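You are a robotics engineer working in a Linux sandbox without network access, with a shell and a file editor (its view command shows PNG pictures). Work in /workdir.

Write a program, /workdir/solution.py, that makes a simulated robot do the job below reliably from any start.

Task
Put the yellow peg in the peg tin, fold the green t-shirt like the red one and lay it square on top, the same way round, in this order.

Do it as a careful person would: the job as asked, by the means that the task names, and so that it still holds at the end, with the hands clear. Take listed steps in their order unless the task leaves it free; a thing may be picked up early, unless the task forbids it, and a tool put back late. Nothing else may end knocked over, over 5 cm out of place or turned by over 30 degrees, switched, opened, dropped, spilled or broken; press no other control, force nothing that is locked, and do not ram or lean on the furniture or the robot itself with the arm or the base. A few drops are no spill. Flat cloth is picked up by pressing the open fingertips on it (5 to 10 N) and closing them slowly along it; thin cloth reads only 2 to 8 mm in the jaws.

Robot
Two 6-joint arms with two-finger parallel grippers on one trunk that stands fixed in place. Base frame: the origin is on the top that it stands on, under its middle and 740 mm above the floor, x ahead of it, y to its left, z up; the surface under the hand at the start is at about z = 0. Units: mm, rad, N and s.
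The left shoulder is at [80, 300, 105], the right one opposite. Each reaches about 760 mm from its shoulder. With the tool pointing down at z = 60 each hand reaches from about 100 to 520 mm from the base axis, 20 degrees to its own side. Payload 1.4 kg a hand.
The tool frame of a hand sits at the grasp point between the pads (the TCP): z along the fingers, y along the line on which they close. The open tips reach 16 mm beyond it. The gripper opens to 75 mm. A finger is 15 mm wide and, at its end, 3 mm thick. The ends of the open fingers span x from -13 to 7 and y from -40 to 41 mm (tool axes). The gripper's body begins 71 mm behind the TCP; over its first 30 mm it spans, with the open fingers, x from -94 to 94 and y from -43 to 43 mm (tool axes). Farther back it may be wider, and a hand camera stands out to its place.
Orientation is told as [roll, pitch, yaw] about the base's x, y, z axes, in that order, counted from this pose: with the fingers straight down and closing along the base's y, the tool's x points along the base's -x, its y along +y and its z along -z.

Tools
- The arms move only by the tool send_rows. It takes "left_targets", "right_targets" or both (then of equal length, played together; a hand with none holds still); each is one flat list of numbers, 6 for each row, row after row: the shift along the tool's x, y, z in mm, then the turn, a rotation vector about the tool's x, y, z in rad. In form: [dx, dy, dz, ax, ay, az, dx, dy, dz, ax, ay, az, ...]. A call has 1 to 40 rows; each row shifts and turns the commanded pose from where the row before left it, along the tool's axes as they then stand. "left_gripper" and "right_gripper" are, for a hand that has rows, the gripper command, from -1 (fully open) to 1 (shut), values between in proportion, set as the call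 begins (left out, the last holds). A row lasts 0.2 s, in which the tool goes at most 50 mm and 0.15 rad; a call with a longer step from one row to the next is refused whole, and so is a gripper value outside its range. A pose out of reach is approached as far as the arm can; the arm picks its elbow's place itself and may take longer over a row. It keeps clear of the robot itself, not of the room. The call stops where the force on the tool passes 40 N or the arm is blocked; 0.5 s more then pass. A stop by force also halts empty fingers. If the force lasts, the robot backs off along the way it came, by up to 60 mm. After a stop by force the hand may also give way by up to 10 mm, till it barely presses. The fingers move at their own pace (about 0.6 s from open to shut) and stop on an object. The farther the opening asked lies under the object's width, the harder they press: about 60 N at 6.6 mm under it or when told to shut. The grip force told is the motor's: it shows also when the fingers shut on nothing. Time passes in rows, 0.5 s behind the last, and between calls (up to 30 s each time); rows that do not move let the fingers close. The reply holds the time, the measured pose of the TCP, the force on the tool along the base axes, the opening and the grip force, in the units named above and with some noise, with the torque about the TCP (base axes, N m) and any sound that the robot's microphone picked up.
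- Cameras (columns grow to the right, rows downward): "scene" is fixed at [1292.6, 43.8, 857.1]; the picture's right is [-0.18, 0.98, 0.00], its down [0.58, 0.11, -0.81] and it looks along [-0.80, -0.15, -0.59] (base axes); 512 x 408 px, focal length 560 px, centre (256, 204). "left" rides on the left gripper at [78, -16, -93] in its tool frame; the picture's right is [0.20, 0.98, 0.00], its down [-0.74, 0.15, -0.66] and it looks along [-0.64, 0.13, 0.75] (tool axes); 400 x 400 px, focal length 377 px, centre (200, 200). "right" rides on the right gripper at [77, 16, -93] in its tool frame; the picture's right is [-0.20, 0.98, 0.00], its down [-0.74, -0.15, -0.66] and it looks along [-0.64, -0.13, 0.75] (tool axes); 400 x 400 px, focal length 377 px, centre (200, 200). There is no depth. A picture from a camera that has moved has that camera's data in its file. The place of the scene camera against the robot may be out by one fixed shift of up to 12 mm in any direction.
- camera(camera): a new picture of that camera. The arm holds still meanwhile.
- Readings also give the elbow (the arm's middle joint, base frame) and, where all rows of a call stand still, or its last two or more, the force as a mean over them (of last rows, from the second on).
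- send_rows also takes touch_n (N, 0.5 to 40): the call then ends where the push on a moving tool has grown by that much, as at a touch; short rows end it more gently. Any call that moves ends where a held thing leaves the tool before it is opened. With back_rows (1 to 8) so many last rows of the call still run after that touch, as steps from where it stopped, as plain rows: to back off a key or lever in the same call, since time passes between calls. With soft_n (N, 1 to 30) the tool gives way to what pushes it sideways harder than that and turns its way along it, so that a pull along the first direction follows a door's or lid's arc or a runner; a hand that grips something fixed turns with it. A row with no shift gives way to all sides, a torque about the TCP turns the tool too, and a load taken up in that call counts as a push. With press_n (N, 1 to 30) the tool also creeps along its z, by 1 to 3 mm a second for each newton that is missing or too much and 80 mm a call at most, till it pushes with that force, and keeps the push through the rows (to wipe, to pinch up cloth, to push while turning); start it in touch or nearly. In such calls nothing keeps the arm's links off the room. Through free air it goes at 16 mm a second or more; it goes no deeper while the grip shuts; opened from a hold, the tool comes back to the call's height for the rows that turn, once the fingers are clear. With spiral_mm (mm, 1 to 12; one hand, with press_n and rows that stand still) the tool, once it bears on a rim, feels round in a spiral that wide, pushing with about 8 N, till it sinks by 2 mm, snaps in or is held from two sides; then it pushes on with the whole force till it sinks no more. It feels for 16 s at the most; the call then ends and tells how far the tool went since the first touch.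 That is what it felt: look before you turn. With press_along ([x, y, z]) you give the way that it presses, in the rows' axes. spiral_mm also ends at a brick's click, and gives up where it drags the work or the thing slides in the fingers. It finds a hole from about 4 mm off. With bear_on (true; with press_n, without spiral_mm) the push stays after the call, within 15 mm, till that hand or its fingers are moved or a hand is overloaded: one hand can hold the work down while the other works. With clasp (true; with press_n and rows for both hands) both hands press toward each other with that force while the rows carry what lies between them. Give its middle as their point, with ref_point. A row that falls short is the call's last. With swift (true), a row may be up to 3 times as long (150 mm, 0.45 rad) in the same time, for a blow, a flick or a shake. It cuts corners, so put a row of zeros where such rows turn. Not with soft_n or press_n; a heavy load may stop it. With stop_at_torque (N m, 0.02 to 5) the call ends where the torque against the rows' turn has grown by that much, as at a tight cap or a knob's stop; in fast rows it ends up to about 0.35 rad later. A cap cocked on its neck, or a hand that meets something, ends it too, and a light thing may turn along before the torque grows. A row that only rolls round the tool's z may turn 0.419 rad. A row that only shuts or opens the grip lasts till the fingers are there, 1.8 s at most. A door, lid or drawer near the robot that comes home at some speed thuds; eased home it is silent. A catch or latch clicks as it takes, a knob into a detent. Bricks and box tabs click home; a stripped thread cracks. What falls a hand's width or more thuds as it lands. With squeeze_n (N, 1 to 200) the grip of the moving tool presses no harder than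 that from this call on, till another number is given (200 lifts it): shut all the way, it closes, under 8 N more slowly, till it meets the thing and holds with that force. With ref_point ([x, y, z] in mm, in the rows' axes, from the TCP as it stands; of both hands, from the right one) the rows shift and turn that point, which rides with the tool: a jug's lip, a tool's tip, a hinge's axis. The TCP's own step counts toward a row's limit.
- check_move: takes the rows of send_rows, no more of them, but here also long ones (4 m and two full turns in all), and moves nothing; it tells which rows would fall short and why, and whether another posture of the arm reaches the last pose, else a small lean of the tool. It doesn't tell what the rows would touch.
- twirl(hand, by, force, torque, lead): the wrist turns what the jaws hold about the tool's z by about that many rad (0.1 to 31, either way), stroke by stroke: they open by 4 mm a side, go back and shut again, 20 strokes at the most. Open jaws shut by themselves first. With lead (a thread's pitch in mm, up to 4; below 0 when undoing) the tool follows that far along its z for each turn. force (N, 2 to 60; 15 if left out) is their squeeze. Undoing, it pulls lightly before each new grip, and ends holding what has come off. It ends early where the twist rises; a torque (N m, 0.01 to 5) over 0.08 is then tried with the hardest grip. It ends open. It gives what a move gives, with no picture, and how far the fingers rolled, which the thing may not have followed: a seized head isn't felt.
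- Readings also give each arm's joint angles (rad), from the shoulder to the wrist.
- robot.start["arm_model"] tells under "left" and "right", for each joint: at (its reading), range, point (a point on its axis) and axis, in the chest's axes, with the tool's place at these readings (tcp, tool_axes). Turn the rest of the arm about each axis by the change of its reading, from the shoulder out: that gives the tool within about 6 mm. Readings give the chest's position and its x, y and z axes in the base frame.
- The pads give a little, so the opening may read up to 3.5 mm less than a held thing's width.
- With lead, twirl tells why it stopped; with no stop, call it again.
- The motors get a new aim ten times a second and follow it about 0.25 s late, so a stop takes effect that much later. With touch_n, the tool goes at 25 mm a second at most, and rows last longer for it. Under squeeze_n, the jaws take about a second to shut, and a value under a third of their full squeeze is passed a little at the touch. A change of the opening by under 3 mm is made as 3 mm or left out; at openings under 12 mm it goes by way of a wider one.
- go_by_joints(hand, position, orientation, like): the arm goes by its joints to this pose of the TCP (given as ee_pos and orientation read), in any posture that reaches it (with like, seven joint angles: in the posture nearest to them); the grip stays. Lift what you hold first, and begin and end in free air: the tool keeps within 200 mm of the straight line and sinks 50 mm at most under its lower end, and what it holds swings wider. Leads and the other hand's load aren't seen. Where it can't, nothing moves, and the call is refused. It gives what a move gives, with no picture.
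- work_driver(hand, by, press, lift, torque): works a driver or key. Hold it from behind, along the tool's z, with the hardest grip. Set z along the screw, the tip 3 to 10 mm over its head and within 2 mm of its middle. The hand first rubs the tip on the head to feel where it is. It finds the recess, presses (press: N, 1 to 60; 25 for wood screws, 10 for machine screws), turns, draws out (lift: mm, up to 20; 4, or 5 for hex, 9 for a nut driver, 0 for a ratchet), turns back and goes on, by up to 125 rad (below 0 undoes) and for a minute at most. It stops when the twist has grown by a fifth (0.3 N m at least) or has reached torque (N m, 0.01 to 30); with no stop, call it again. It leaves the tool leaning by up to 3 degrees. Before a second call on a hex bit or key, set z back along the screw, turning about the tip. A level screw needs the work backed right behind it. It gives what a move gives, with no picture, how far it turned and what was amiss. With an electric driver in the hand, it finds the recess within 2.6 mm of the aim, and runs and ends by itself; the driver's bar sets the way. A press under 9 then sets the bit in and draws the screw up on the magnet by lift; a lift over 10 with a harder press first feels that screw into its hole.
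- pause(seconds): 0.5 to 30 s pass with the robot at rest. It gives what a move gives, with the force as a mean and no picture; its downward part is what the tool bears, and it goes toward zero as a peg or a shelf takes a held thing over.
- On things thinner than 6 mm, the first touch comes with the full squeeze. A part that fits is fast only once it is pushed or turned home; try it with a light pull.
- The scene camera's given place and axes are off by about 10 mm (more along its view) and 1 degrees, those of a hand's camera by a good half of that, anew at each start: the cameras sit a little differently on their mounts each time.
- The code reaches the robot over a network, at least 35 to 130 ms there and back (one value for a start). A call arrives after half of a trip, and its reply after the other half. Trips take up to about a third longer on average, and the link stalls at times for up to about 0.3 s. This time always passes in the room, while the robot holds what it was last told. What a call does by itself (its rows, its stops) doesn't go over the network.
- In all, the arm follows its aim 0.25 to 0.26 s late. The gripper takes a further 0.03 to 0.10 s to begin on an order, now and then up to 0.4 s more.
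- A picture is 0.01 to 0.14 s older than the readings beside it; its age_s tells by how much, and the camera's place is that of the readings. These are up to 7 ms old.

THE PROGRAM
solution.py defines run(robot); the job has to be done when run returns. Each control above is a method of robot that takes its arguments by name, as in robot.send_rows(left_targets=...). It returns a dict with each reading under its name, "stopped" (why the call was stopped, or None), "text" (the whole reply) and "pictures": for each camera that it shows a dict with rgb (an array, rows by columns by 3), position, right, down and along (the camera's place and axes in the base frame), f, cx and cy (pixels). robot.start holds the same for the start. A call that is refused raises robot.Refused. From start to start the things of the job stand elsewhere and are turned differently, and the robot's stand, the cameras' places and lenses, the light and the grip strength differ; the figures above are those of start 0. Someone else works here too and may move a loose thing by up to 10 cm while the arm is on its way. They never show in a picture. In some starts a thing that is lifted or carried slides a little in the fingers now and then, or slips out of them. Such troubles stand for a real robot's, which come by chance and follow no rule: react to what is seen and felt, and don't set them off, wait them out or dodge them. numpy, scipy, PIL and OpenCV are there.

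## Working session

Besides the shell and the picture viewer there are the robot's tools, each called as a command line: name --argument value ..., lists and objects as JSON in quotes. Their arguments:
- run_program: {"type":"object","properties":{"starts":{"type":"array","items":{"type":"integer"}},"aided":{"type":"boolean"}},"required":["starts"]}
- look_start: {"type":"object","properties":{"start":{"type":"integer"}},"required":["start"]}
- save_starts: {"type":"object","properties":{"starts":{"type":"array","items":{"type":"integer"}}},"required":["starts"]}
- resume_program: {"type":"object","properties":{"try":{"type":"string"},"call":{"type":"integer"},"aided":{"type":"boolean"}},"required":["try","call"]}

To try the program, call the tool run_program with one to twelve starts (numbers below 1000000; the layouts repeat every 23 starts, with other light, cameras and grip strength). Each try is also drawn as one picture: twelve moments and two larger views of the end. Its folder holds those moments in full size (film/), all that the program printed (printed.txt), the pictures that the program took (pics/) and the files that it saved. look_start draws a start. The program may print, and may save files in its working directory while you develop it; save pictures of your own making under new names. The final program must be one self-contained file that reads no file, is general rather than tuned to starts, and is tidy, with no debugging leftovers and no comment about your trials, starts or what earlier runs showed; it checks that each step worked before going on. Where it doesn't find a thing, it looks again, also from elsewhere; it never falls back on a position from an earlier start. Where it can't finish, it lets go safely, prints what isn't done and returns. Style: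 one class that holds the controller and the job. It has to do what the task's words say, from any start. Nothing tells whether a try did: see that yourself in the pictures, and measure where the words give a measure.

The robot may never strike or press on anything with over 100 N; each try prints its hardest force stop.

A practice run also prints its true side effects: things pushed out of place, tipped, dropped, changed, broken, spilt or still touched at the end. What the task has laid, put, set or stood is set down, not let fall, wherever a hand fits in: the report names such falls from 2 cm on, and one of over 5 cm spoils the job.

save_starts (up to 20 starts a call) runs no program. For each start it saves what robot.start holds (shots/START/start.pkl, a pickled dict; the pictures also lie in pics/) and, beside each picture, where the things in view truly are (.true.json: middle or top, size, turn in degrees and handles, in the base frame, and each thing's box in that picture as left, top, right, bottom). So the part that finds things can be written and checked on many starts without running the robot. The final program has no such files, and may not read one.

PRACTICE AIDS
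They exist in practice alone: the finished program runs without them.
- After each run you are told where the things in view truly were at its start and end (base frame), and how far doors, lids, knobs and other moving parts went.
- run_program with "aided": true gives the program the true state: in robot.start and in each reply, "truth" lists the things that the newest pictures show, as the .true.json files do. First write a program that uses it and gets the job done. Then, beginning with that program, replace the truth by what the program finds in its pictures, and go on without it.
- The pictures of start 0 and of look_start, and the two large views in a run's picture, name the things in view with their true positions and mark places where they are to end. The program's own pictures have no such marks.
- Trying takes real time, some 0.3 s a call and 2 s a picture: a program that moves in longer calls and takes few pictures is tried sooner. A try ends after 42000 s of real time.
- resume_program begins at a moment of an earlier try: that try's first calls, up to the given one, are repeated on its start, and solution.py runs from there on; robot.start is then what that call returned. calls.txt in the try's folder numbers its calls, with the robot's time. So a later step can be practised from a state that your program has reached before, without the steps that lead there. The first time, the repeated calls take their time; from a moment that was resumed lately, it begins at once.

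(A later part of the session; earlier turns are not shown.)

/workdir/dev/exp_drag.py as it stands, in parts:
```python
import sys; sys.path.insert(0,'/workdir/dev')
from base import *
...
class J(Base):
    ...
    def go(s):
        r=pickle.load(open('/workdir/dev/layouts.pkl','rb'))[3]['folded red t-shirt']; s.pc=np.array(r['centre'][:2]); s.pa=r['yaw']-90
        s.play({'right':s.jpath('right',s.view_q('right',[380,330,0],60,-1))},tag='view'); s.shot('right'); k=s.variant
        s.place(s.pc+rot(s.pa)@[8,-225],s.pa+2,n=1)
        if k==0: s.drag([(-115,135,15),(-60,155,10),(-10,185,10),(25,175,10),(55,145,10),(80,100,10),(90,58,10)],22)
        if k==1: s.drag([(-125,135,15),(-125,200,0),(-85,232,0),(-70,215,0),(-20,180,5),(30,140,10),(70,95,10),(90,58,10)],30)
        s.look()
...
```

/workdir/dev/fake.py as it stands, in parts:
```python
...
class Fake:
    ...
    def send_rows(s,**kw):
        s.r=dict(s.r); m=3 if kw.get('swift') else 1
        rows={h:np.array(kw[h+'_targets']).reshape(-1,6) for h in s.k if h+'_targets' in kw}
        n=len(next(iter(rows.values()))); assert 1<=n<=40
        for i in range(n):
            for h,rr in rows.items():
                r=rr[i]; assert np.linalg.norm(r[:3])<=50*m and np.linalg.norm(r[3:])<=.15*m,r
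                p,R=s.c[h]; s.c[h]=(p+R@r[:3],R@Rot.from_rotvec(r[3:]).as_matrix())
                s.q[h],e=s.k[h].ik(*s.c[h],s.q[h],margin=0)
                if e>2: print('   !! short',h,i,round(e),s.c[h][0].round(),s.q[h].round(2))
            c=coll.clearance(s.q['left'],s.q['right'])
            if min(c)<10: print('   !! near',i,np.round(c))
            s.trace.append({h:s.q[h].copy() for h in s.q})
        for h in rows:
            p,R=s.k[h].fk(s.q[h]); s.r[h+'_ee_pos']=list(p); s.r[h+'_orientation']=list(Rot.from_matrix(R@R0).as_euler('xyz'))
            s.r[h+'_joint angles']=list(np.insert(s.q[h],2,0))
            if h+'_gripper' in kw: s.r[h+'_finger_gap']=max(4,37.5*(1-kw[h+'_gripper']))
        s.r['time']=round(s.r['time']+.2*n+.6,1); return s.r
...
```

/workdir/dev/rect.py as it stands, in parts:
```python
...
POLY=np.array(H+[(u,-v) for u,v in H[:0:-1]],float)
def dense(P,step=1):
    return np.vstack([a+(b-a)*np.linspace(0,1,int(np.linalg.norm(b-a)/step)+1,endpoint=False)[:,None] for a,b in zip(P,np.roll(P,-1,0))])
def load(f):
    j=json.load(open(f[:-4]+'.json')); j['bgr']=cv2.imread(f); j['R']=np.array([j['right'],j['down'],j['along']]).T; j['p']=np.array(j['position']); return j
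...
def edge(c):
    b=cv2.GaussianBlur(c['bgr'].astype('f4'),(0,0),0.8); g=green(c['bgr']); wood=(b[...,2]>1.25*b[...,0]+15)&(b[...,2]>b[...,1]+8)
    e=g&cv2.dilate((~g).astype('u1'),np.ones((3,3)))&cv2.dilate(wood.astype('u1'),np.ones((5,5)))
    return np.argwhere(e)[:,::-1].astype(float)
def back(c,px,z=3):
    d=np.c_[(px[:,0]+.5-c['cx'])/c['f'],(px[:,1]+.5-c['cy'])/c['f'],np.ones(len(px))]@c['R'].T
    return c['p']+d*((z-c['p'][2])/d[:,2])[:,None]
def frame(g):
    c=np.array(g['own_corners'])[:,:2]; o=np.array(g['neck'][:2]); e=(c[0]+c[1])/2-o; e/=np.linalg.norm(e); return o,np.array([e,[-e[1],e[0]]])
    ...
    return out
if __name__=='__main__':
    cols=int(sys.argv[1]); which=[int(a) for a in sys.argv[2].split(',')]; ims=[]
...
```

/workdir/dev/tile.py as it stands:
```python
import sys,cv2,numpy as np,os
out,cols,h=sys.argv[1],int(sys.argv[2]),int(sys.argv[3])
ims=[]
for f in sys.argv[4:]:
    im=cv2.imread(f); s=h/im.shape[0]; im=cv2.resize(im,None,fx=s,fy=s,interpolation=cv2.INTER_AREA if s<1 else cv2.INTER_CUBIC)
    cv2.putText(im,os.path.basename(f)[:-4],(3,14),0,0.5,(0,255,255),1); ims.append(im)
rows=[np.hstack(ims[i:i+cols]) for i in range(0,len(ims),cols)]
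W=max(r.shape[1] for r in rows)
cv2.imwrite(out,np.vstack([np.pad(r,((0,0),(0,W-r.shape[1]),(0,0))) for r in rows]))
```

run_program --starts '[299,300,301,303,304,305,308,309,312,316,319,321]' --aided true

```text
start 299: the program ran to its end; ended at 102 s after 67 calls; force stops 0; side effects: none; picture: runs/022_start299/film.png
truly, at the start (base frame, mm): yellow peg middle [463.0, -185.0, 8.0], turned -22.0 degrees; camp tin top [386.0, -327.0, 4.0], turned 112.0 degrees; green t-shirt middle [419.0, 60.0, 2.0], its own corners (two of the hem, then the upper outer ends) [[650.0, 227.0, 2.0], [650.0, -106.0, 2.0], [304.0, -192.0, 3.0], [304.0, 312.0, 3.0]], the middle of its top edge [216.0, 60.0, 2.0], 100% lying open; peg tin middle [386.0, -327.0, 18.0], turned 112.0 degrees; dolly peg middle [387.0, -348.0, 12.0], turned 22.0 degrees; dolly peg middle [405.0, -361.0, 12.0], turned -158.0 degrees; folded red t-shirt middle [502.0, 479.0, 31.0], turned 98.0 degrees; folded blue t-shirt middle [500.0, 482.0, 10.0], turned 96.0 degrees; lamp battery middle [320.0, -620.0, 141.0], turned 94.0 degrees; battery charger middle [490.0, -680.0, 150.0], turned -90.0 degrees; kitchen scale tare button middle [115.0, -594.0, 139.0], slid to -0.0 (shut 0.0, open 2.0); lamp battery middle [320.0, -700.0, 141.0], turned 97.0 degrees; kitchen scale middle [170.0, -680.0, 129.0], turned 180.0 degrees
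truly, at the end (base frame, mm): yellow peg middle [463.0, -185.0, 8.0], turned -22.0 degrees; camp tin top [386.0, -327.0, 4.0], turned 112.0 degrees; green t-shirt middle [419.0, 60.0, 2.0], its own corners (two of the hem, then the upper outer ends) [[650.0, 227.0, 2.0], [650.0, -106.0, 2.0], [304.0, -192.0, 3.0], [304.0, 312.0, 3.0]], the middle of its top edge [216.0, 60.0, 2.0], 100% lying open; folded red t-shirt middle [502.0, 479.0, 31.0], turned 98.0 degrees; folded blue t-shirt middle [500.0, 482.0, 10.0], turned 96.0 degrees; peg tin middle [386.0, -327.0, 18.0], turned 112.0 degrees; dolly peg middle [387.0, -348.0, 12.0], turned 22.0 degrees; dolly peg middle [405.0, -361.0, 12.0], turned -158.0 degrees; lamp battery middle [320.0, -620.0, 141.0], turned 94.0 degrees; kitchen scale tare button middle [115.0, -594.0, 139.0], slid to -0.0 (shut 0.0, open 2.0); lamp battery middle [320.0, -700.0, 141.0], turned 97.0 degrees; kitchen scale middle [170.0, -680.0, 129.0], turned 180.0 degrees
truly, parts that move: kitchen scale tare button slides from 0 (shut) to 2 (open) mm: -0 at the start, -0 to -0 on the way, -0 at the end

start 300: the program ran to its end; ended at 105 s after 67 calls; force stops 0; side effects: none; picture: runs/022_start300/film.png
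truly, at the start (base frame, mm): yellow peg middle [559.0, -326.0, 8.0], turned -97.0 degrees; camp tin top [369.0, -279.0, 4.0], turned 101.0 degrees; green t-shirt middle [328.0, 71.0, 2.0], its own corners (two of the hem, then the upper outer ends) [[566.0, 228.0, 2.0], [552.0, -105.0, 2.0], [203.0, -176.0, 3.0], [224.0, 328.0, 3.0]], the middle of its top edge [125.0, 80.0, 2.0], 100% lying open; dolly peg middle [381.0, -316.0, 12.0], turned -169.0 degrees; dolly peg middle [365.0, -299.0, 12.0], turned 11.0 degrees; peg tin middle [369.0, -279.0, 18.0], turned 101.0 degrees; folded red t-shirt middle [439.0, 394.0, 31.0], turned 89.0 degrees; folded blue t-shirt middle [440.0, 404.0, 10.0], turned 86.0 degrees; lamp battery middle [220.0, -620.0, 141.0], turned 94.0 degrees; battery charger middle [390.0, -680.0, 150.0], turned -90.0 degrees; battery charger power button middle [432.0, -728.0, 183.0], slid to -0.0 (shut 0.0, open 3.0)
truly, at the end (base frame, mm): yellow peg middle [559.0, -326.0, 8.0], turned -97.0 degrees; camp tin top [369.0, -279.0, 4.0], turned 101.0 degrees; green t-shirt middle [328.0, 71.0, 2.0], its own corners (two of the hem, then the upper outer ends) [[566.0, 228.0, 2.0], [552.0, -105.0, 2.0], [203.0, -176.0, 3.0], [224.0, 328.0, 3.0]], the middle of its top edge [125.0, 80.0, 2.0], 100% lying open; folded red t-shirt middle [439.0, 394.0, 31.0], turned 89.0 degrees; folded blue t-shirt middle [440.0, 404.0, 10.0], turned 86.0 degrees; dolly peg middle [365.0, -299.0, 12.0], turned 11.0 degrees; peg tin middle [369.0, -279.0, 18.0], turned 101.0 degrees; dolly peg middle [381.0, -316.0, 12.0], turned -169.0 degrees; lamp battery middle [220.0, -620.0, 141.0], turned 94.0 degrees; battery charger middle [390.0, -680.0, 150.0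], turned -90.0 degrees
truly, parts that move: battery charger power button slides from 0 (shut) to 3 (open) mm: -0 at the start, -0 to -0 on the way, -0 at the end

start 301: the program ran to its end; ended at 102 s after 67 calls; force stops 0; side effects: none; picture: runs/022_start301/film.png
truly, at the start (base frame, mm): yellow peg middle [523.0, -414.0, 8.0], turned -25.0 degrees; camp tin top [428.0, -303.0, 4.0], turned 96.0 degrees; green t-shirt middle [337.0, 27.0, 2.0], its own corners (two of the hem, then the upper outer ends) [[569.0, 192.0, 2.0], [568.0, -141.0, 2.0], [221.0, -225.0, 3.0], [223.0, 280.0, 3.0]], the middle of its top edge [134.0, 28.0, 2.0], 100% lying open; lamp battery middle [270.0, -670.0, 141.0], turned 94.0 degrees; folded red t-shirt middle [320.0, 418.0, 31.0], turned 96.0 degrees; folded blue t-shirt middle [318.0, 422.0, 10.0], turned 94.0 degrees; kitchen scale middle [120.0, -730.0, 129.0], turned 180.0 degrees; lamp battery middle [270.0, -750.0, 141.0], turned 97.0 degrees; battery charger middle [440.0, -730.0, 150.0], turned -90.0 degrees; dolly peg middle [423.0, -322.0, 12.0], turned 6.0 degrees; dolly peg middle [437.0, -340.0, 12.0], turned -174.0 degrees; peg tin middle [428.0, -303.0, 18.0], turned 96.0 degrees; battery charger power button middle [482.0, -778.0, 183.0], slid to -0.0 (shut 0.0, open 3.0); wax tin middle [270.0, -950.0, 130.0], turned 90.0 degrees
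truly, at the end (base frame, mm): yellow peg middle [523.0, -414.0, 8.0], turned -25.0 degrees; camp tin top [428.0, -303.0, 4.0], turned 96.0 degrees; green t-shirt middle [337.0, 27.0, 2.0], its own corners (two of the hem, then the upper outer ends) [[569.0, 192.0, 2.0], [568.0, -141.0, 2.0], [221.0, -225.0, 3.0], [223.0, 280.0, 3.0]], the middle of its top edge [134.0, 28.0, 2.0], 100% lying open; folded red t-shirt middle [320.0, 418.0, 31.0], turned 96.0 degrees; folded blue t-shirt middle [318.0, 422.0, 10.0], turned 94.0 degrees; dolly peg middle [423.0, -322.0, 12.0], turned 6.0 degrees; peg tin middle [428.0, -303.0, 18.0], turned 96.0 degrees; dolly peg middle [437.0, -340.0, 12.0], turned -174.0 degrees; lamp battery middle [270.0, -670.0, 141.0], turned 94.0 degrees
truly, parts that move: battery charger power button slides from 0 (shut) to 3 (open) mm: -0 at the start, -0 to -0 on the way, -0 at the end

start 303: the program ran to its end; ended at 108 s after 67 calls; force stops 0; side effects: none; picture: runs/022_start303/film.png
truly, at the start (base frame, mm): yellow peg middle [503.0, -175.0, 8.0], turned -135.0 degrees; camp tin top [326.0, -231.0, 4.0], turned 99.0 degrees; green t-shirt middle [357.0, 184.0, 2.0], its own corners (two of the hem, then the upper outer ends) [[599.0, 336.0, 2.0], [577.0, 3.0, 2.0], [226.0, -60.0, 3.0], [259.0, 444.0, 3.0]], the middle of its top edge [155.0, 197.0, 2.0], 100% lying open; dolly peg middle [337.0, -268.0, 12.0], turned -171.0 degrees; dolly peg middle [322.0, -251.0, 12.0], turned 9.0 degrees; peg tin middle [326.0, -231.0, 18.0], turned 99.0 degrees; kitchen scale tare button middle [65.0, -494.0, 139.0], slid to -0.0 (shut 0.0, open 2.0); kitchen scale middle [120.0, -580.0, 129.0],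 turned 180.0 degrees
truly, at the end (base frame, mm): yellow peg middle [503.0, -175.0, 8.0], turned -135.0 degrees; camp tin top [326.0, -231.0, 4.0], turned 99.0 degrees; green t-shirt middle [357.0, 184.0, 2.0], its own corners (two of the hem, then the upper outer ends) [[599.0, 336.0, 2.0], [577.0, 3.0, 2.0], [226.0, -60.0, 3.0], [259.0, 444.0, 3.0]], the middle of its top edge [155.0, 197.0, 2.0], 100% lying open; folded red t-shirt middle [460.0, 587.0, 31.0], turned 124.0 degrees; folded blue t-shirt middle [458.0, 598.0, 10.0], turned 122.0 degrees; lamp battery middle [270.0, -520.0, 141.0], turned 94.0 degrees; dolly peg middle [322.0, -251.0, 12.0], turned 9.0 degrees; dolly peg middle [337.0, -268.0, 12.0], turned -171.0 degrees; peg tin middle [326.0, -231.0, 18.0], turned 99.0 degrees; kitchen scale middle [120.0, -580.0, 129.0], turned 180.0 degrees
truly, parts that move: kitchen scale tare button slides from 0 (shut) to 2 (open) mm: -0 at the start, -0 to -0 on the way, -0 at the end

start 304: the program ran to its end; ended at 106 s after 67 calls; force stops 0; side effects: none; picture: runs/022_start304/film.png
truly, at the start (base frame, mm): yellow peg middle [425.0, -208.0, 8.0], turned -144.0 degrees; camp tin top [286.0, -239.0, 4.0], turned 84.0 degrees; green t-shirt middle [366.0, 131.0, 2.0], its own corners (two of the hem, then the upper outer ends) [[599.0, 295.0, 2.0], [596.0, -38.0, 2.0], [249.0, -120.0, 3.0], [254.0, 385.0, 3.0]], the middle of its top edge [163.0, 133.0, 2.0], 100% lying open; dolly peg middle [287.0, -277.0, 12.0], turned 174.0 degrees; peg tin middle [286.0, -239.0, 18.0], turned 84.0 degrees; dolly peg middle [277.0, -257.0, 12.0], turned -6.0 degrees; kitchen scale tare button middle [65.0, -494.0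, 139.0], slid to -0.0 (shut 0.0, open 2.0); kitchen scale middle [120.0, -580.0, 129.0], turned 180.0 degrees
truly, at the end (base frame, mm): yellow peg middle [425.0, -208.0, 8.0], turned -144.0 degrees; camp tin top [286.0, -239.0, 4.0], turned 84.0 degrees; green t-shirt middle [366.0, 131.0, 2.0], its own corners (two of the hem, then the upper outer ends) [[599.0, 295.0, 2.0], [596.0, -38.0, 2.0], [249.0, -120.0, 3.0], [254.0, 385.0, 3.0]], the middle of its top edge [163.0, 133.0, 2.0], 100% lying open; folded red t-shirt middle [375.0, 580.0, 31.0], turned 103.0 degrees; folded blue t-shirt middle [373.0, 582.0, 10.0], turned 101.0 degrees; lamp battery middle [270.0, -520.0, 141.0], turned 94.0 degrees; dolly peg middle [287.0, -277.0, 12.0], turned 174.0 degrees; dolly peg middle [277.0, -257.0, 12.0], turned -6.0 degrees; peg tin middle [286.0, -239.0, 18.0], turned 84.0 degrees; kitchen scale middle [120.0, -580.0, 129.0], turned 180.0 degrees
truly, parts that move: kitchen scale tare button slides from 0 (shut) to 2 (open) mm: -0 at the start, -0 to -0 on the way, -0 at the end

start 305: the program ran to its end; ended at 101 s after 67 calls; force stops 0; side effects: none; picture: runs/022_start305/film.png
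truly, at the start (base frame, mm): yellow peg middle [498.0, -290.0, 8.0], turned -80.0 degrees; camp tin top [359.0, -364.0, 4.0], turned 106.0 degrees; green t-shirt middle [461.0, 17.0, 2.0], its own corners (two of the hem, then the upper outer ends) [[690.0, 187.0, 2.0], [695.0, -146.0, 2.0], [350.0, -237.0, 3.0], [342.0, 267.0, 3.0]], the middle of its top edge [258.0, 14.0, 2.0], 100% lying open; peg tin middle [359.0, -364.0, 18.0], turned 106.0 degrees; dolly peg middle [358.0, -384.0, 12.0], turned 16.0 degrees; dolly peg middle [375.0, -399.0, 12.0], turned -164.0 degrees; folded red t-shirt middle [366.0, 442.0, 31.0], turned 70.0 degrees; folded blue t-shirt middle [371.0, 447.0, 10.0], turned 68.0 degrees; lamp battery middle [320.0, -670.0, 141.0], turned 94.0 degrees; battery charger middle [490.0, -730.0, 150.0], turned -90.0 degrees
truly, at the end (base frame, mm): yellow peg middle [498.0, -290.0, 8.0], turned -80.0 degrees; camp tin top [359.0, -364.0, 4.0], turned 106.0 degrees; green t-shirt middle [461.0, 17.0, 2.0], its own corners (two of the hem, then the upper outer ends) [[690.0, 187.0, 2.0], [695.0, -146.0, 2.0], [350.0, -237.0, 3.0], [342.0, 267.0, 3.0]], the middle of its top edge [258.0, 14.0, 2.0], 100% lying open; folded red t-shirt middle [366.0, 442.0, 31.0], turned 70.0 degrees; folded blue t-shirt middle [371.0, 447.0, 10.0], turned 68.0 degrees; peg tin middle [359.0, -364.0, 18.0], turned 106.0 degrees; dolly peg middle [358.0, -384.0, 12.0], turned 16.0 degrees; dolly peg middle [375.0, -399.0, 12.0], turned -164.0 degrees; lamp battery middle [320.0, -670.0, 141.0], turned 94.0 degrees

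start 308: the program ran to its end; ended at 107 s after 67 calls; force stops 0; side effects: none; picture: runs/022_start308/film.png
truly, at the start (base frame, mm): yellow peg middle [523.0, -134.0, 8.0], turned 166.0 degrees; camp tin top [307.0, -227.0, 4.0], turned 50.0 degrees; green t-shirt middle [329.0, 140.0, 2.0], its own corners (two of the hem, then the upper outer ends) [[568.0, 295.0, 2.0], [552.0, -37.0, 2.0], [202.0, -106.0, 3.0], [227.0, 398.0, 3.0]], the middle of its top edge [126.0, 150.0, 2.0], 100% lying open; dolly peg middle [287.0, -260.0, 12.0], turned 140.0 degrees; peg tin middle [307.0, -227.0, 18.0], turned 50.0 degrees; dolly peg middle [290.0, -237.0, 12.0], turned -40.0 degrees; lamp battery middle [220.0, -520.0, 141.0], turned 94.0 degrees; folded red t-shirt middle [226.0, 561.0, 31.0], turned 107.0 degrees; kitchen scale middle [70.0, -580.0, 129.0], turned 180.0 degrees
truly, at the end (base frame, mm): yellow peg middle [523.0, -134.0, 8.0], turned 166.0 degrees; camp tin top [307.0, -227.0, 4.0], turned 50.0 degrees; green t-shirt middle [329.0, 140.0, 2.0], its own corners (two of the hem, then the upper outer ends) [[568.0, 295.0, 2.0], [552.0, -37.0, 2.0], [202.0, -106.0, 3.0], [227.0, 398.0, 3.0]], the middle of its top edge [126.0, 150.0, 2.0], 100% lying open; folded red t-shirt middle [226.0, 561.0, 31.0], turned 107.0 degrees; folded blue t-shirt middle [224.0, 564.0, 10.0], turned 104.0 degrees; lamp battery middle [220.0, -520.0, 141.0], turned 94.0 degrees; dolly peg middle [287.0, -260.0, 12.0], turned 140.0 degrees; dolly peg middle [290.0, -237.0, 12.0], turned -40.0 degrees; peg tin middle [307.0, -227.0, 18.0], turned 50.0 degrees; kitchen scale tare button middle [15.0, -494.0, 139.0], slid to -0.0 (shut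 0.0, open 2.0); kitchen scale middle [70.0, -580.0, 129.0], turned 180.0 degrees
truly, parts that move: kitchen scale tare button slides from 0 (shut) to 2 (open) mm: -0 at the start, -0 to -0 on the way, -0 at the end

start 309: the program ran to its end; ended at 103 s after 67 calls; force stops 0; side effects: none; picture: runs/022_start309/film.png
truly, at the start (base frame, mm): yellow peg middle [453.0, -163.0, 8.0], turned 39.0 degrees; camp tin top [302.0, -185.0, 4.0], turned 91.0 degrees; green t-shirt middle [355.0, 143.0, 2.0], its own corners (two of the hem, then the upper outer ends) [[579.0, 319.0, 2.0], [593.0, -14.0, 2.0], [251.0, -114.0, 3.0], [230.0, 390.0, 3.0]], the middle of its top edge [152.0, 134.0, 2.0], 100% lying open; dolly peg middle [308.0, -222.0, 12.0], turned -179.0 degrees; dolly peg middle [295.0, -204.0, 12.0], turned 1.0 degrees; peg tin middle [302.0, -185.0, 18.0], turned 91.0 degrees; kitchen scale tare button middle [65.0, -494.0, 139.0], slid to -0.0 (shut 0.0, open 2.0); kitchen scale middle [120.0, -580.0, 129.0], turned 180.0 degrees
truly, at the end (base frame, mm): yellow peg middle [453.0, -163.0, 8.0], turned 39.0 degrees; camp tin top [302.0, -185.0, 4.0], turned 91.0 degrees; green t-shirt middle [355.0, 143.0, 2.0], its own corners (two of the hem, then the upper outer ends) [[579.0, 319.0, 2.0], [593.0, -14.0, 2.0], [251.0, -114.0, 3.0], [230.0, 390.0, 3.0]], the middle of its top edge [152.0, 134.0, 2.0], 100% lying open; folded red t-shirt middle [480.0, 574.0, 31.0], turned 104.0 degrees; folded blue t-shirt middle [478.0, 576.0, 10.0], turned 101.0 degrees; lamp battery middle [270.0, -520.0, 141.0], turned 94.0 degrees; dolly peg middle [308.0, -222.0, 12.0], turned -179.0 degrees; dolly peg middle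 [295.0, -204.0, 12.0], turned 1.0 degrees; peg tin middle [302.0, -185.0, 18.0], turned 91.0 degrees; kitchen scale tare button middle [65.0, -494.0, 139.0], slid to -0.0 (shut 0.0, open 2.0); kitchen scale middle [120.0, -580.0, 129.0], turned 180.0 degrees
truly, parts that move: kitchen scale tare button slides from 0 (shut) to 2 (open) mm: -0 at the start, -0 to -0 on the way, -0 at the end

start 312: the program ran to its end; ended at 103 s after 67 calls; force stops 0; side effects: none; picture: runs/022_start312/film.png
truly, at the start (base frame, mm): yellow peg middle [542.0, -146.0, 8.0], turned 111.0 degrees; camp tin top [308.0, -237.0, 4.0], turned 71.0 degrees; green t-shirt middle [331.0, 171.0, 2.0], its own corners (two of the hem, then the upper outer ends) [[559.0, 342.0, 2.0], [566.0, 9.0, 2.0], [221.0, -84.0, 3.0], [211.0, 421.0, 3.0]], the middle of its top edge [128.0, 167.0, 2.0], 100% lying open; dolly peg middle [301.0, -274.0, 12.0], turned 161.0 degrees; peg tin middle [308.0, -237.0, 18.0], turned 71.0 degrees; dolly peg middle [296.0, -253.0, 12.0], turned -19.0 degrees; folded red t-shirt middle [388.0, 554.0, 31.0], turned 79.0 degrees; folded blue t-shirt middle [391.0, 565.0, 10.0], turned 76.0 degrees; kitchen scale tare button middle [15.0, -494.0, 139.0], slid to -0.0 (shut 0.0, open 2.0); kitchen scale middle [70.0, -580.0, 129.0], turned 180.0 degrees
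truly, at the end (base frame, mm): yellow peg middle [542.0, -146.0, 8.0], turned 111.0 degrees; camp tin top [308.0, -237.0, 4.0], turned 71.0 degrees; green t-shirt middle [331.0, 171.0, 2.0], its own corners (two of the hem, then the upper outer ends) [[559.0, 342.0, 2.0], [566.0, 9.0, 2.0], [221.0, -84.0, 3.0], [211.0, 421.0, 3.0]], the middle of its top edge [128.0, 167.0, 2.0], 100% lying open; folded red t-shirt middle [388.0, 554.0, 31.0], turned 79.0 degrees; folded blue t-shirt middle [391.0, 565.0, 10.0], turned 76.0 degrees; lamp battery middle [220.0, -520.0, 141.0], turned 94.0 degrees; dolly peg middle [301.0, -274.0, 12.0], turned 161.0 degrees; dolly peg middle [296.0, -253.0, 12.0], turned -19.0 degrees; peg tin middle [308.0, -237.0, 18.0], turned 71.0 degrees; kitchen scale tare button middle [15.0, -494.0, 139.0], slid to -0.0 (shut 0.0, open 2.0); kitchen scale middle [70.0, -580.0, 129.0], turned 180.0 degrees
truly, parts that move: kitchen scale tare button slides from 0 (shut) to 2 (open) mm: -0 at the start, -0 to -0 on the way, -0 at the end

start 316: the program ran to its end; ended at 110 s after 67 calls; force stops 0; side effects: none; picture: runs/022_start316/film.png
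truly, at the start (base frame, mm): yellow peg middle [515.0, -236.0, 8.0], turned 60.0 degrees; camp tin top [469.0, -116.0, 4.0], turned 96.0 degrees; green t-shirt middle [355.0, 179.0, 2.0], its own corners (two of the hem, then the upper outer ends) [[591.0, 340.0, 2.0], [582.0, 7.0, 2.0], [233.0, -70.0, 3.0], [247.0, 434.0, 3.0]], the middle of its top edge [152.0, 184.0, 2.0], 100% lying open; dolly peg middle [477.0, -153.0, 12.0], turned -174.0 degrees; dolly peg middle [463.0, -135.0, 12.0], turned 6.0 degrees; peg tin middle [469.0, -116.0, 18.0], turned 96.0 degrees; lamp battery middle [270.0, -520.0, 141.0], turned 94.0 degrees; battery charger middle [440.0, -580.0, 150.0], turned -90.0 degrees; folded red t-shirt middle [321.0, 568.0, 31.0], turned 96.0 degrees; kitchen scale middle [120.0, -580.0, 129.0], turned 180.0 degrees
truly, at the end (base frame, mm): yellow peg middle [515.0, -236.0, 8.0], turned 60.0 degrees; camp tin top [469.0, -116.0, 4.0], turned 96.0 degrees; green t-shirt middle [355.0, 179.0, 2.0], its own corners (two of the hem, then the upper outer ends) [[591.0, 340.0, 2.0], [582.0, 7.0, 2.0], [233.0, -70.0, 3.0], [247.0, 434.0, 3.0]], the middle of its top edge [152.0, 184.0, 2.0], 100% lying open; folded red t-shirt middle [321.0, 568.0, 31.0], turned 96.0 degrees; folded blue t-shirt middle [319.0, 573.0, 10.0], turned 93.0 degrees; battery charger middle [440.0, -580.0, 150.0], turned -90.0 degrees; kitchen scale middle [120.0, -580.0, 129.0], turned 180.0 degrees; dolly peg middle [463.0, -135.0, 12.0], turned 6.0 degrees; dolly peg middle [477.0, -153.0, 12.0], turned -174.0 degrees; peg tin middle [469.0, -116.0, 18.0], turned 96.0 degrees

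start 319: the program ran to its end; ended at 102 s after 67 calls; force stops 0; side effects: none; picture: runs/022_start319/film.png
truly, at the start (base frame, mm): yellow peg middle [550.0, -78.0, 8.0], turned 119.0 degrees; camp tin top [404.0, -212.0, 4.0], turned 94.0 degrees; green t-shirt middle [325.0, 166.0, 2.0], its own corners (two of the hem, then the upper outer ends) [[563.0, 323.0, 2.0], [549.0, -10.0, 2.0], [199.0, -81.0, 3.0], [221.0, 423.0, 3.0]], the middle of its top edge [122.0, 175.0, 2.0], 100% lying open; dolly peg middle [412.0, -250.0, 12.0], turned -176.0 degrees; dolly peg middle [398.0, -231.0, 12.0], turned 4.0 degrees; peg tin middle [404.0, -212.0, 18.0], turned 94.0 degrees; folded red t-shirt middle [381.0, 565.0, 31.0], turned 91.0 degrees; folded blue t-shirt middle [382.0, 573.0, 10.0], turned 88.0 degrees
truly, at the end (base frame, mm): yellow peg middle [550.0, -78.0, 8.0], turned 119.0 degrees; camp tin top [404.0, -212.0, 4.0], turned 94.0 degrees; green t-shirt middle [325.0, 166.0, 2.0], its own corners (two of the hem, then the upper outer ends) [[563.0, 323.0, 2.0], [549.0, -10.0, 2.0], [199.0, -81.0, 3.0], [221.0, 423.0, 3.0]], the middle of its top edge [122.0, 175.0, 2.0], 100% lying open; folded red t-shirt middle [381.0, 565.0, 31.0], turned 91.0 degrees; folded blue t-shirt middle [382.0, 573.0, 10.0], turned 88.0 degrees; dolly peg middle [398.0, -231.0, 12.0], turned 4.0 degrees; dolly peg middle [412.0, -250.0, 12.0], turned -176.0 degrees; peg tin middle [404.0, -212.0, 18.0], turned 94.0 degrees

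start 321: the program ran to its end; ended at 104 s after 67 calls; force stops 0; side effects: none; picture: runs/022_start321/film.png
truly, at the start (base frame, mm): yellow peg middle [464.0, -291.0, 8.0], turned -58.0 degrees; camp tin top [262.0, -186.0, 4.0], turned 66.0 degrees; green t-shirt middle [338.0, 168.0, 2.0], its own corners (two of the hem, then the upper outer ends) [[582.0, 315.0, 2.0], [555.0, -17.0, 2.0], [203.0, -75.0, 3.0], [244.0, 428.0, 3.0]], the middle of its top edge [136.0, 184.0, 2.0], 100% lying open; dolly peg middle [251.0, -223.0, 12.0], turned 156.0 degrees; peg tin middle [262.0, -186.0, 18.0], turned 66.0 degrees; dolly peg middle [248.0, -201.0, 12.0], turned -24.0 degrees; folded blue t-shirt middle [465.0, 528.0, 10.0], turned 95.0 degrees; kitchen scale middle [120.0, -580.0, 129.0], turned 180.0 degrees
truly, at the end (base frame, mm): yellow peg middle [464.0, -291.0, 8.0], turned -58.0 degrees; camp tin top [262.0, -186.0, 4.0], turned 66.0 degrees; green t-shirt middle [338.0, 168.0, 2.0], its own corners (two of the hem, then the upper outer ends) [[582.0, 315.0, 2.0], [555.0, -17.0, 2.0], [203.0, -75.0, 3.0], [244.0, 428.0, 3.0]], the middle of its top edge [136.0, 184.0, 2.0], 100% lying open; folded red t-shirt middle [467.0, 524.0, 31.0], turned 98.0 degrees; folded blue t-shirt middle [465.0, 528.0, 10.0], turned 95.0 degrees; lamp battery middle [270.0, -520.0, 141.0], turned 94.0 degrees; dolly peg middle [251.0, -223.0, 12.0], turned 156.0 degrees; dolly peg middle [248.0, -201.0, 12.0], turned -24.0 degrees; peg tin middle [262.0, -186.0, 18.0], turned 66.0 degrees; lamp battery middle [270.0, -600.0, 141.0], turned 97.0 degrees; kitchen scale middle [120.0, -580.0, 129.0], turned 180.0 degrees
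```

```bash
cd /workdir; ls -d runs/022*; python3 - <<'E'
import pickle,glob,re
L=pickle.load(open('dev/layouts.pkl','rb'))
for d in glob.glob('runs/022_*'):
    k=int(d.split('start')[1])%23
    for e in pickle.load(open(d+'/log.pkl','rb')):
        for t in e['r'].get('truth',[]): L[k].setdefault(t['name'],t)
pickle.dump(L,open('dev/layouts.pkl','wb'))
print([k for k in range(23) if 'folded red t-shirt' not in L[k]])
E
grep -h -E 'skip|!!' runs/022*/out.txt | cut -c1-200; tail -1 runs/022_start299/out.txt; python3 dev/tile.py view/t.png 8 240 $(ls runs/022_start303/pics/*.png | tail -n +4)
```

```text
runs/022_start299
runs/022_start300
runs/022_start301
runs/022_start303
runs/022_start304
runs/022_start305
runs/022_start308
runs/022_start309
runs/022_start312
runs/022_start316
runs/022_start319
runs/022_start321
[]
#66 t=102.0 w=379 pilehover left tip [503.5 419.9 134.4] err [1.3 0.8 4.3] [ 0.1 -1.   0.5] F [-2.9, -1.0, -1.6] gap 75.0 
```

View /workdir/view/t.png

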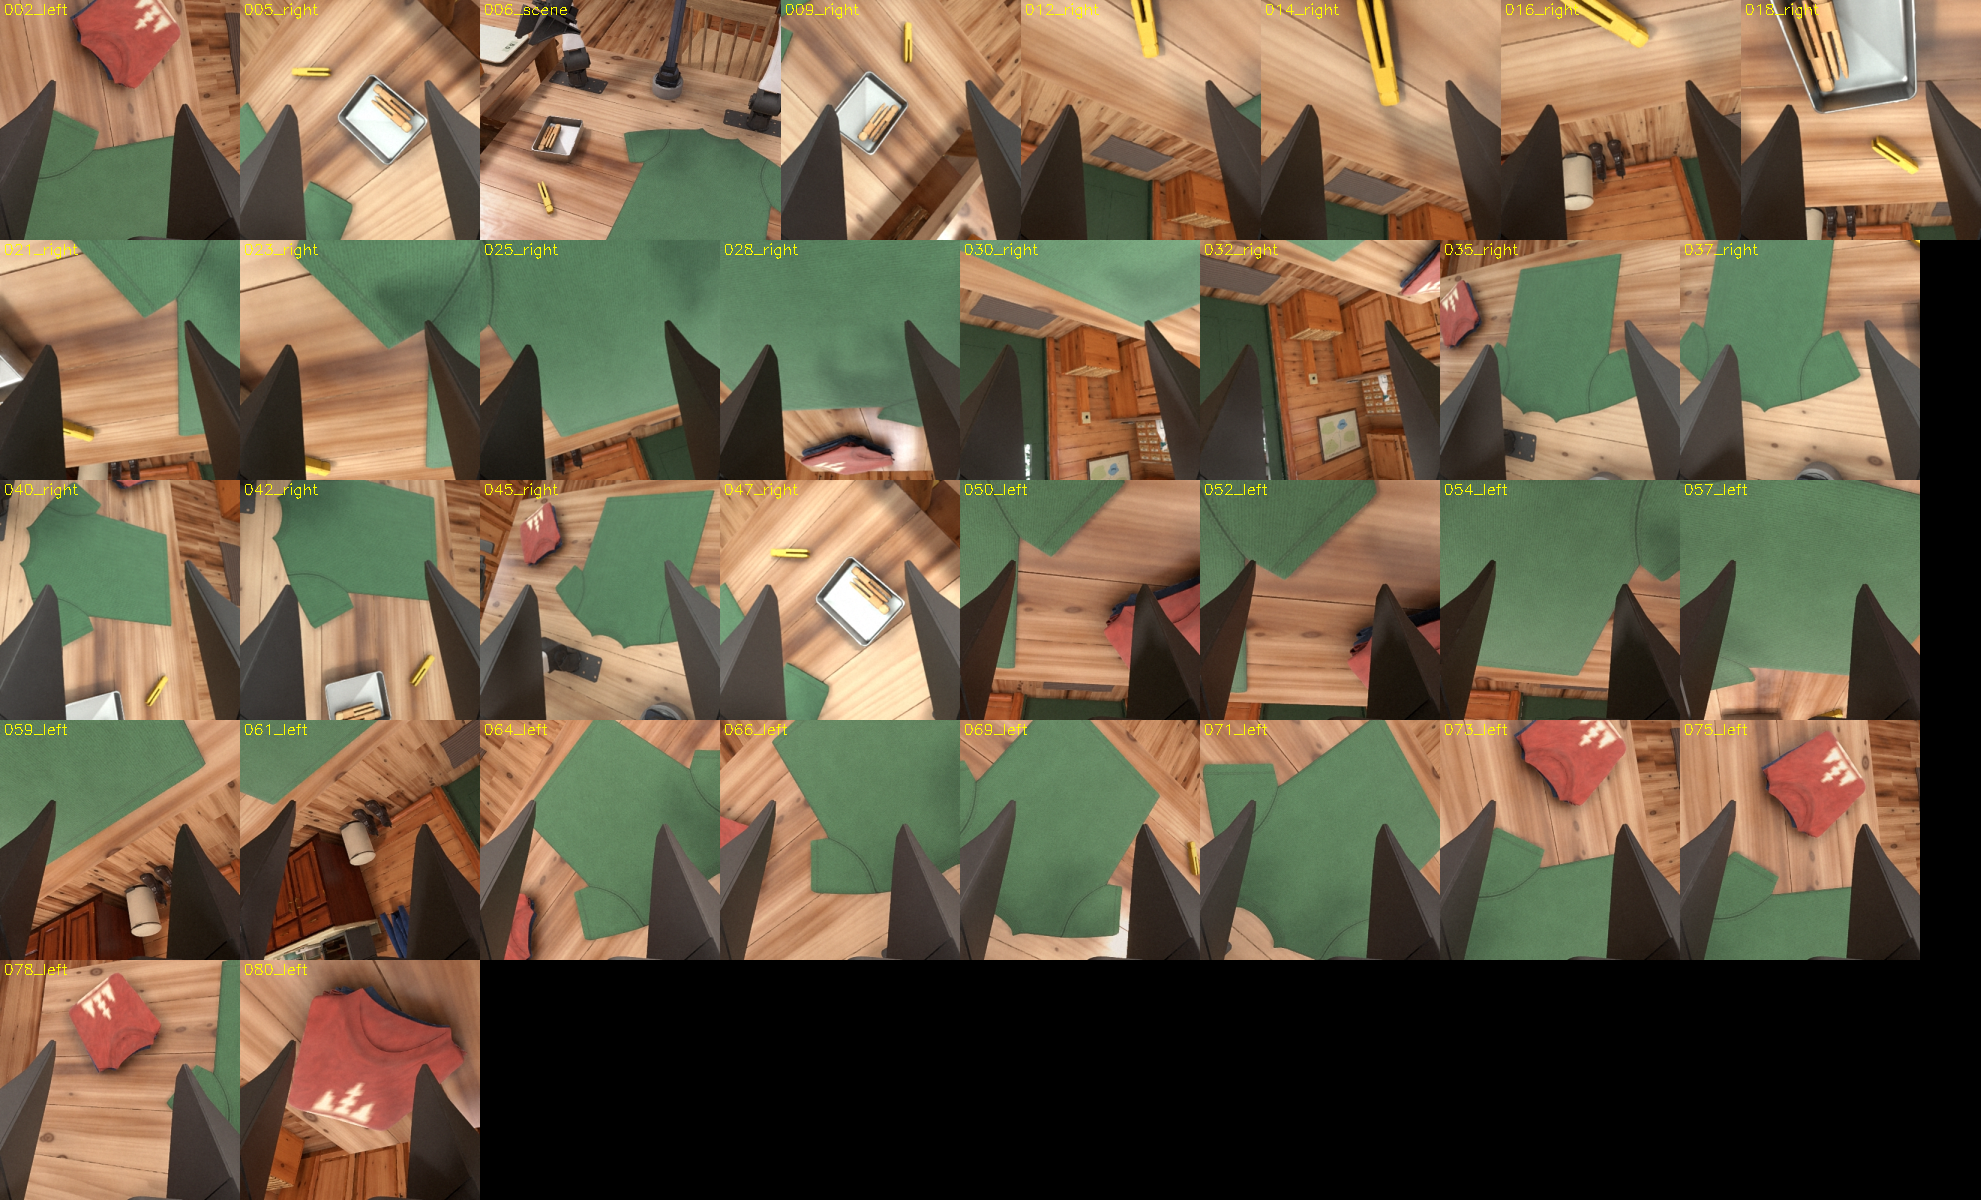

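```bash
cd /workdir/dev; cat > cal.py <<'E'
import sys; sys.path.insert(0,'/workdir/dev')
from rect import *
from kin import *
LAY=pickle.load(open('/workdir/dev/layouts.pkl','rb'))
def shots(d):
    """pictures of a run with the tag of the move before and the readings"""
    F=sorted(glob.glob(d+'/pics/*.png')); F=[f for f in F if not os.path.basename(f).startswith('000')]; out=[]; tag=''
    for e in pickle.load(open(d+'/log.pkl','rb')):
        if e['tag'].startswith('shot'): out.append(dict(f=F[len(out)],tag=tag,h=e['tag'][5:],r=e['r']))
        else: tag=e['tag']
    return out
if __name__=='__main__':
    D=[]
    for d in sorted(glob.glob('/workdir/runs/022_*')):
        n=int(d.split('start')[1]); g=LAY[n%23]['green t-shirt']; o,A=frame(g); P=o+dense(POLY,.5)@A; tr=cKDTree(P)
        for s in shots(d):
            if s['tag'][:3] not in('top','nea','bot') or s['h']=='scene': continue
            c=load(s['f']); px=edge(c); tcp=np.array(s['r'][s['h']+'_ee_pos'])
            def cam(x): r=Rot.from_rotvec(x[:3]).as_matrix(); return {**c,'R':r@c['R'],'p':tcp+r@(c['p']-tcp)+x[3:]}
            x=np.zeros(6)
            for fs in (20,5,1.5): r=least_squares(lambda x:np.r_[tr.query(back(cam(x),px)[:,:2])[0],x[3:]/5],x,loss='cauchy',f_scale=fs,x_scale=[.01]*3+[5]*3); x=r.x
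            res=np.median(r.fun[:-3]); cen=back(c,np.array([[200.,150]]))-back(cam(x),np.array([[200.,150]]))
            D.append(dict(n=n,h=s['h'],tag=s['tag'],x=x,q=np.array(s['r'][s['h']+'_joint angles'])[[0,1,3,4,5,6]],px=px,c={k:v for k,v in c.items() if k!='bgr'},tcp=tcp))
            if n in(299,303,309): print(n,s['h'],s['tag'].ljust(6),np.degrees(x[:3]).round(1),x[3:].round(),len(px),round(res,2),cen[0,:2].round())
    pickle.dump(D,open('cal.pkl','wb')); X=np.array([d['x'] for d in D]); X[:,:3]=np.degrees(X[:,:3]); print(X.mean(0).round(1),X.std(0).round(1))
E
time python3 cal.py
```

```text
299 right top-1  [ 0.3  0.4 -2.4] [ -3. -13.   0.] 1014 1.07 [-2. 20.]
299 right near-1 [ 0.1  0.6 -1.7] [  1. -13.   2.] 1109 1.18 [-1. 16.]
299 right top1   [ 1.1  0.9 -1.7] [-15.  -4.  -8.] 1058 1.4 [21.  5.]
299 right near1  [-0.1  1.5 -2.6] [-11.   8.   2.] 886 1.02 [18.  1.]
299 right both   [-0.7 -2.1 -2.7] [-19.   4. -24.] 517 1.01 [-6. 27.]
299 left top1   [ 0.5  1.  -1.4] [  2.   2. -26.] 1078 1.21 [21. -6.]
299 left near1  [ 0.6 -0.3 -1. ] [ -4.  -0. -39.] 813 0.85 [18. -2.]
299 left top-1  [ 4.7  1.3 -0.7] [  1.  11. -25.] 980 1.12 [ 25. -52.]
299 left near-1 [ 4.3  2.9 -0.7] [  3.  10. -22.] 858 1.07 [ 24. -40.]
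303 right top-1  [-2.   0.8  2. ] [  5.  -5. -11.] 882 0.95 [18. 28.]
303 right near-1 [-1.1 -0.2  1.5] [ -7.  -5. -26.] 848 0.94 [17. 21.]
303 right top1   [ 0.1 -2.5  1.4] [-16.   1. -10.] 945 1.28 [ 3. -6.]
303 right near1  [ 0.7 -0.8  1.2] [-3. -4. -6.] 744 1.04 [ 1. -3.]
303 right both   [-2.7 -1.5  1.4] [-13.   2. -16.] 972 1.19 [20. 38.]
303 left top1   [ 0.4 -2.5  1. ] [-15.   2.   2.] 995 1.14 [-5. -8.]
303 left near1  [-7.2  0.3  2. ] [ 5. 50. 18.] 633 0.69 [ -7. -12.]
303 left top-1  [-2.2 -1.8  0.5] [-8.  4.  7.] 969 0.83 [-9. 12.]
303 left near-1 [-1.6 -2.9  0.8] [-13.   0.   4.] 1109 1.0 [-6.  8.]
309 right top-1  [ 0.5 -0.9  0.8] [-1. -2.  3.] 884 0.93 [-5. -9.]
309 right near-1 [ 0.5 -2.5  1.3] [-12.   1.  -9.] 1034 1.31 [ 0. -6.]
309 right top1   [ 0.4 -2.4  1.1] [-17.  -3.  -5.] 913 1.36 [ 0. -7.]
309 right near1  [ 0.8 -1.1  1. ] [-7. -5.  0.] 754 1.08 [-0. -5.]
309 right both   [-0.4 -3.7  0. ] [-29.  13. -11.] 732 0.92 [-1. -9.]
309 left top1   [ 0.7 -2.3 -0.2] [-15.   9. -11.] 923 1.16 [  2. -13.]
309 left near1  [ 1.2 -3.8 -0.2] [-19.   8. -23.] 655 0.65 [  4. -13.]
309 left top-1  [ 1.7 -0.7 -0.2] [-9.  1. -1.] 632 0.57 [  6. -11.]
309 left near-1 [ 0.1 -0.7  0.1] [ -8.   4. -10.] 657 0.56 [ 7. -6.]
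[ -0.1  -1.3   0.  -11.6   3.8  -3.9] [ 2.   2.2  1.3 11.4 11.3 11.6]
real	0m27.312s
user	0m25.882s
sys	0m0.305s
```

```bash
cd /workdir/dev; cat > cal2.py <<'E'
from cal import *
from scipy.ndimage import map_coordinates
def subedge(bgr):
    b=cv2.GaussianBlur(bgr.astype('f4'),(0,0),0.7); d=b[...,1]-b[...,2]; n=d/(b[...,1]+b[...,2]+10); P=[]
    for ax in(0,1):
        a,c=(d[:-1],d[1:]) if ax==0 else (d[:,:-1],d[:,1:]); i=np.argwhere((a>0)!=(c>0)); t=a[tuple(i.T)]/(a-c)[tuple(i.T)]; i=i.astype(float); i[:,ax]+=t; P.append(i)
    P=np.vstack(P); g=np.stack([map_coordinates(k,P.T,order=1) for k in np.gradient(cv2.GaussianBlur(d,(0,0),1.2))],1); g/=np.linalg.norm(g,axis=1)[:,None]+1e-9
    ok=(map_coordinates(n,(P+3*g).T,order=1)>.06)&(map_coordinates(n,(P-3*g).T,order=1)<-.05)&(map_coordinates(n,(P-5*g).T,order=1)<-.05)
    return P[ok][:,::-1]
def sd(Q,poly):
    a=poly; e=np.roll(poly,-1,0)-a; l=np.linalg.norm(e,axis=1); e=e/l[:,None]
    r=Q[:,None]-a; t=np.clip((r*e).sum(-1),0,l); v=r-t[...,None]*e; d=np.linalg.norm(v,axis=-1); i=d.argmin(1); k=np.arange(len(Q))
    return d[k,i]*np.sign(e[i,0]*v[k,i,1]-e[i,1]*v[k,i,0])
if __name__=='__main__':
    D=pickle.load(open('cal.pkl','rb')); allq=[]
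    S={n:shots(f'/workdir/runs/022_start{n}') for n in {d['n'] for d in D}}
    for d in D:
        s=[s for s in S[d['n']] if s['tag']==d['tag'] and s['h']==d['h']][0]; c=load(s['f']); px=subedge(c['bgr']); o,A=frame(LAY[d['n']%23]['green t-shirt']); tcp=d['tcp']
        def cam(x): r=Rot.from_rotvec(x[:3]).as_matrix(); return {**c,'R':r@c['R'],'p':tcp+r@(c['p']-tcp)+x[3:]}
        uv=lambda x:(back(cam(x),px)[:,:2]-o)@A.T
        px=px[np.abs(sd(uv(d['x']),POLY))<6][::2]
        r=least_squares(lambda x:np.r_[sd(uv(x),POLY),x[3:]/20],d['x'],loss='cauchy',f_scale=1,x_scale=[.01]*3+[5]*3); d['x']=x=r.x; d['px']=px; allq.append(uv(x))
        if d['n'] in(299,303): print(d['n'],d['h'],d['tag'].ljust(6),np.degrees(x[:3]).round(1),x[3:].round(),len(px),np.median(abs(r.fun[:-3])).round(2))
    pickle.dump(D,open('cal2.pkl','wb')); X=np.array([d['x'] for d in D]); X[:,:3]=np.degrees(X[:,:3]); print(X.mean(0).round(1),X.std(0).round(1))
    Q=np.vstack(allq); im=np.zeros((1000,640*2),'f4'); np.add.at(im,(((Q[:,0]+30)*2).astype(int).clip(0,999),((Q[:,1]+320)*2).astype(int).clip(0,1279)),1)
    im=cv2.cvtColor(np.clip(im*25,0,255).astype('u1'),cv2.COLOR_GRAY2BGR)
    for u,v in POLY: cv2.circle(im,(int((v+320)*2),int((u+30)*2)),2,(0,0,255),-1)
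    cv2.imwrite('/workdir/view/t.png',im[:,600:1200])
E
time python3 cal2.py
```

```text
299 right top-1  [-0.3  0.2 -2.2] [-3. -6. -3.] 503 0.26
299 right near-1 [-0.   0.3 -2.2] [-3. -9. -2.] 493 0.32
299 right top1   [-0.1 -0.6 -2.5] [-28.   9. -10.] 540 0.7
299 right near1  [-0.2  1.  -2.6] [-13.  10.  -5.] 429 0.46
299 right both   [-2.  -2.7 -3.3] [-21.  22. -31.] 251 0.53
299 left top1   [ 0.6  1.1 -1.4] [  2.   2. -27.] 554 1.23
299 left near1  [ 0.3 -0.9 -1.3] [ -6.   2. -47.] 407 0.2
299 left top-1  [ 4.5  1.3 -0.4] [  0.  11. -30.] 542 0.49
299 left near-1 [ 4.5  2.4 -0.8] [  1.   7. -26.] 415 0.72
303 right top-1  [-2.4  0.3  2. ] [  3.   2. -16.] 464 0.27
303 right near-1 [-0.9 -0.2  1.4] [ -6.  -3. -33.] 430 0.33
303 right top1   [-0.4 -2.7  1.4] [-18.   7. -14.] 489 0.54
303 right near1  [ 0.2 -1.5  1. ] [ -8.   2. -11.] 417 0.59
303 right both   [-3.  -1.1  1.4] [ -8.   7. -17.] 476 0.49
303 left top1   [ 0.5 -2.4  1.1] [-15.   3.   1.] 501 1.01
303 left near1  [-0.9 -4.   0.9] [-20.  15. -10.] 322 0.28
303 left top-1  [-1.7 -1.9  0.7] [-9. -1.  5.] 496 0.42
303 left near-1 [-1.2 -3.1  0.8] [-13.  -3.   2.] 512 0.45
[ -0.3  -1.5  -0.1 -12.9   6.7  -7.6] [ 2.   2.4  1.2 12.6 10.2 12.4]
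real	0m7.442s
user	0m7.094s
sys	0m0.190s
```

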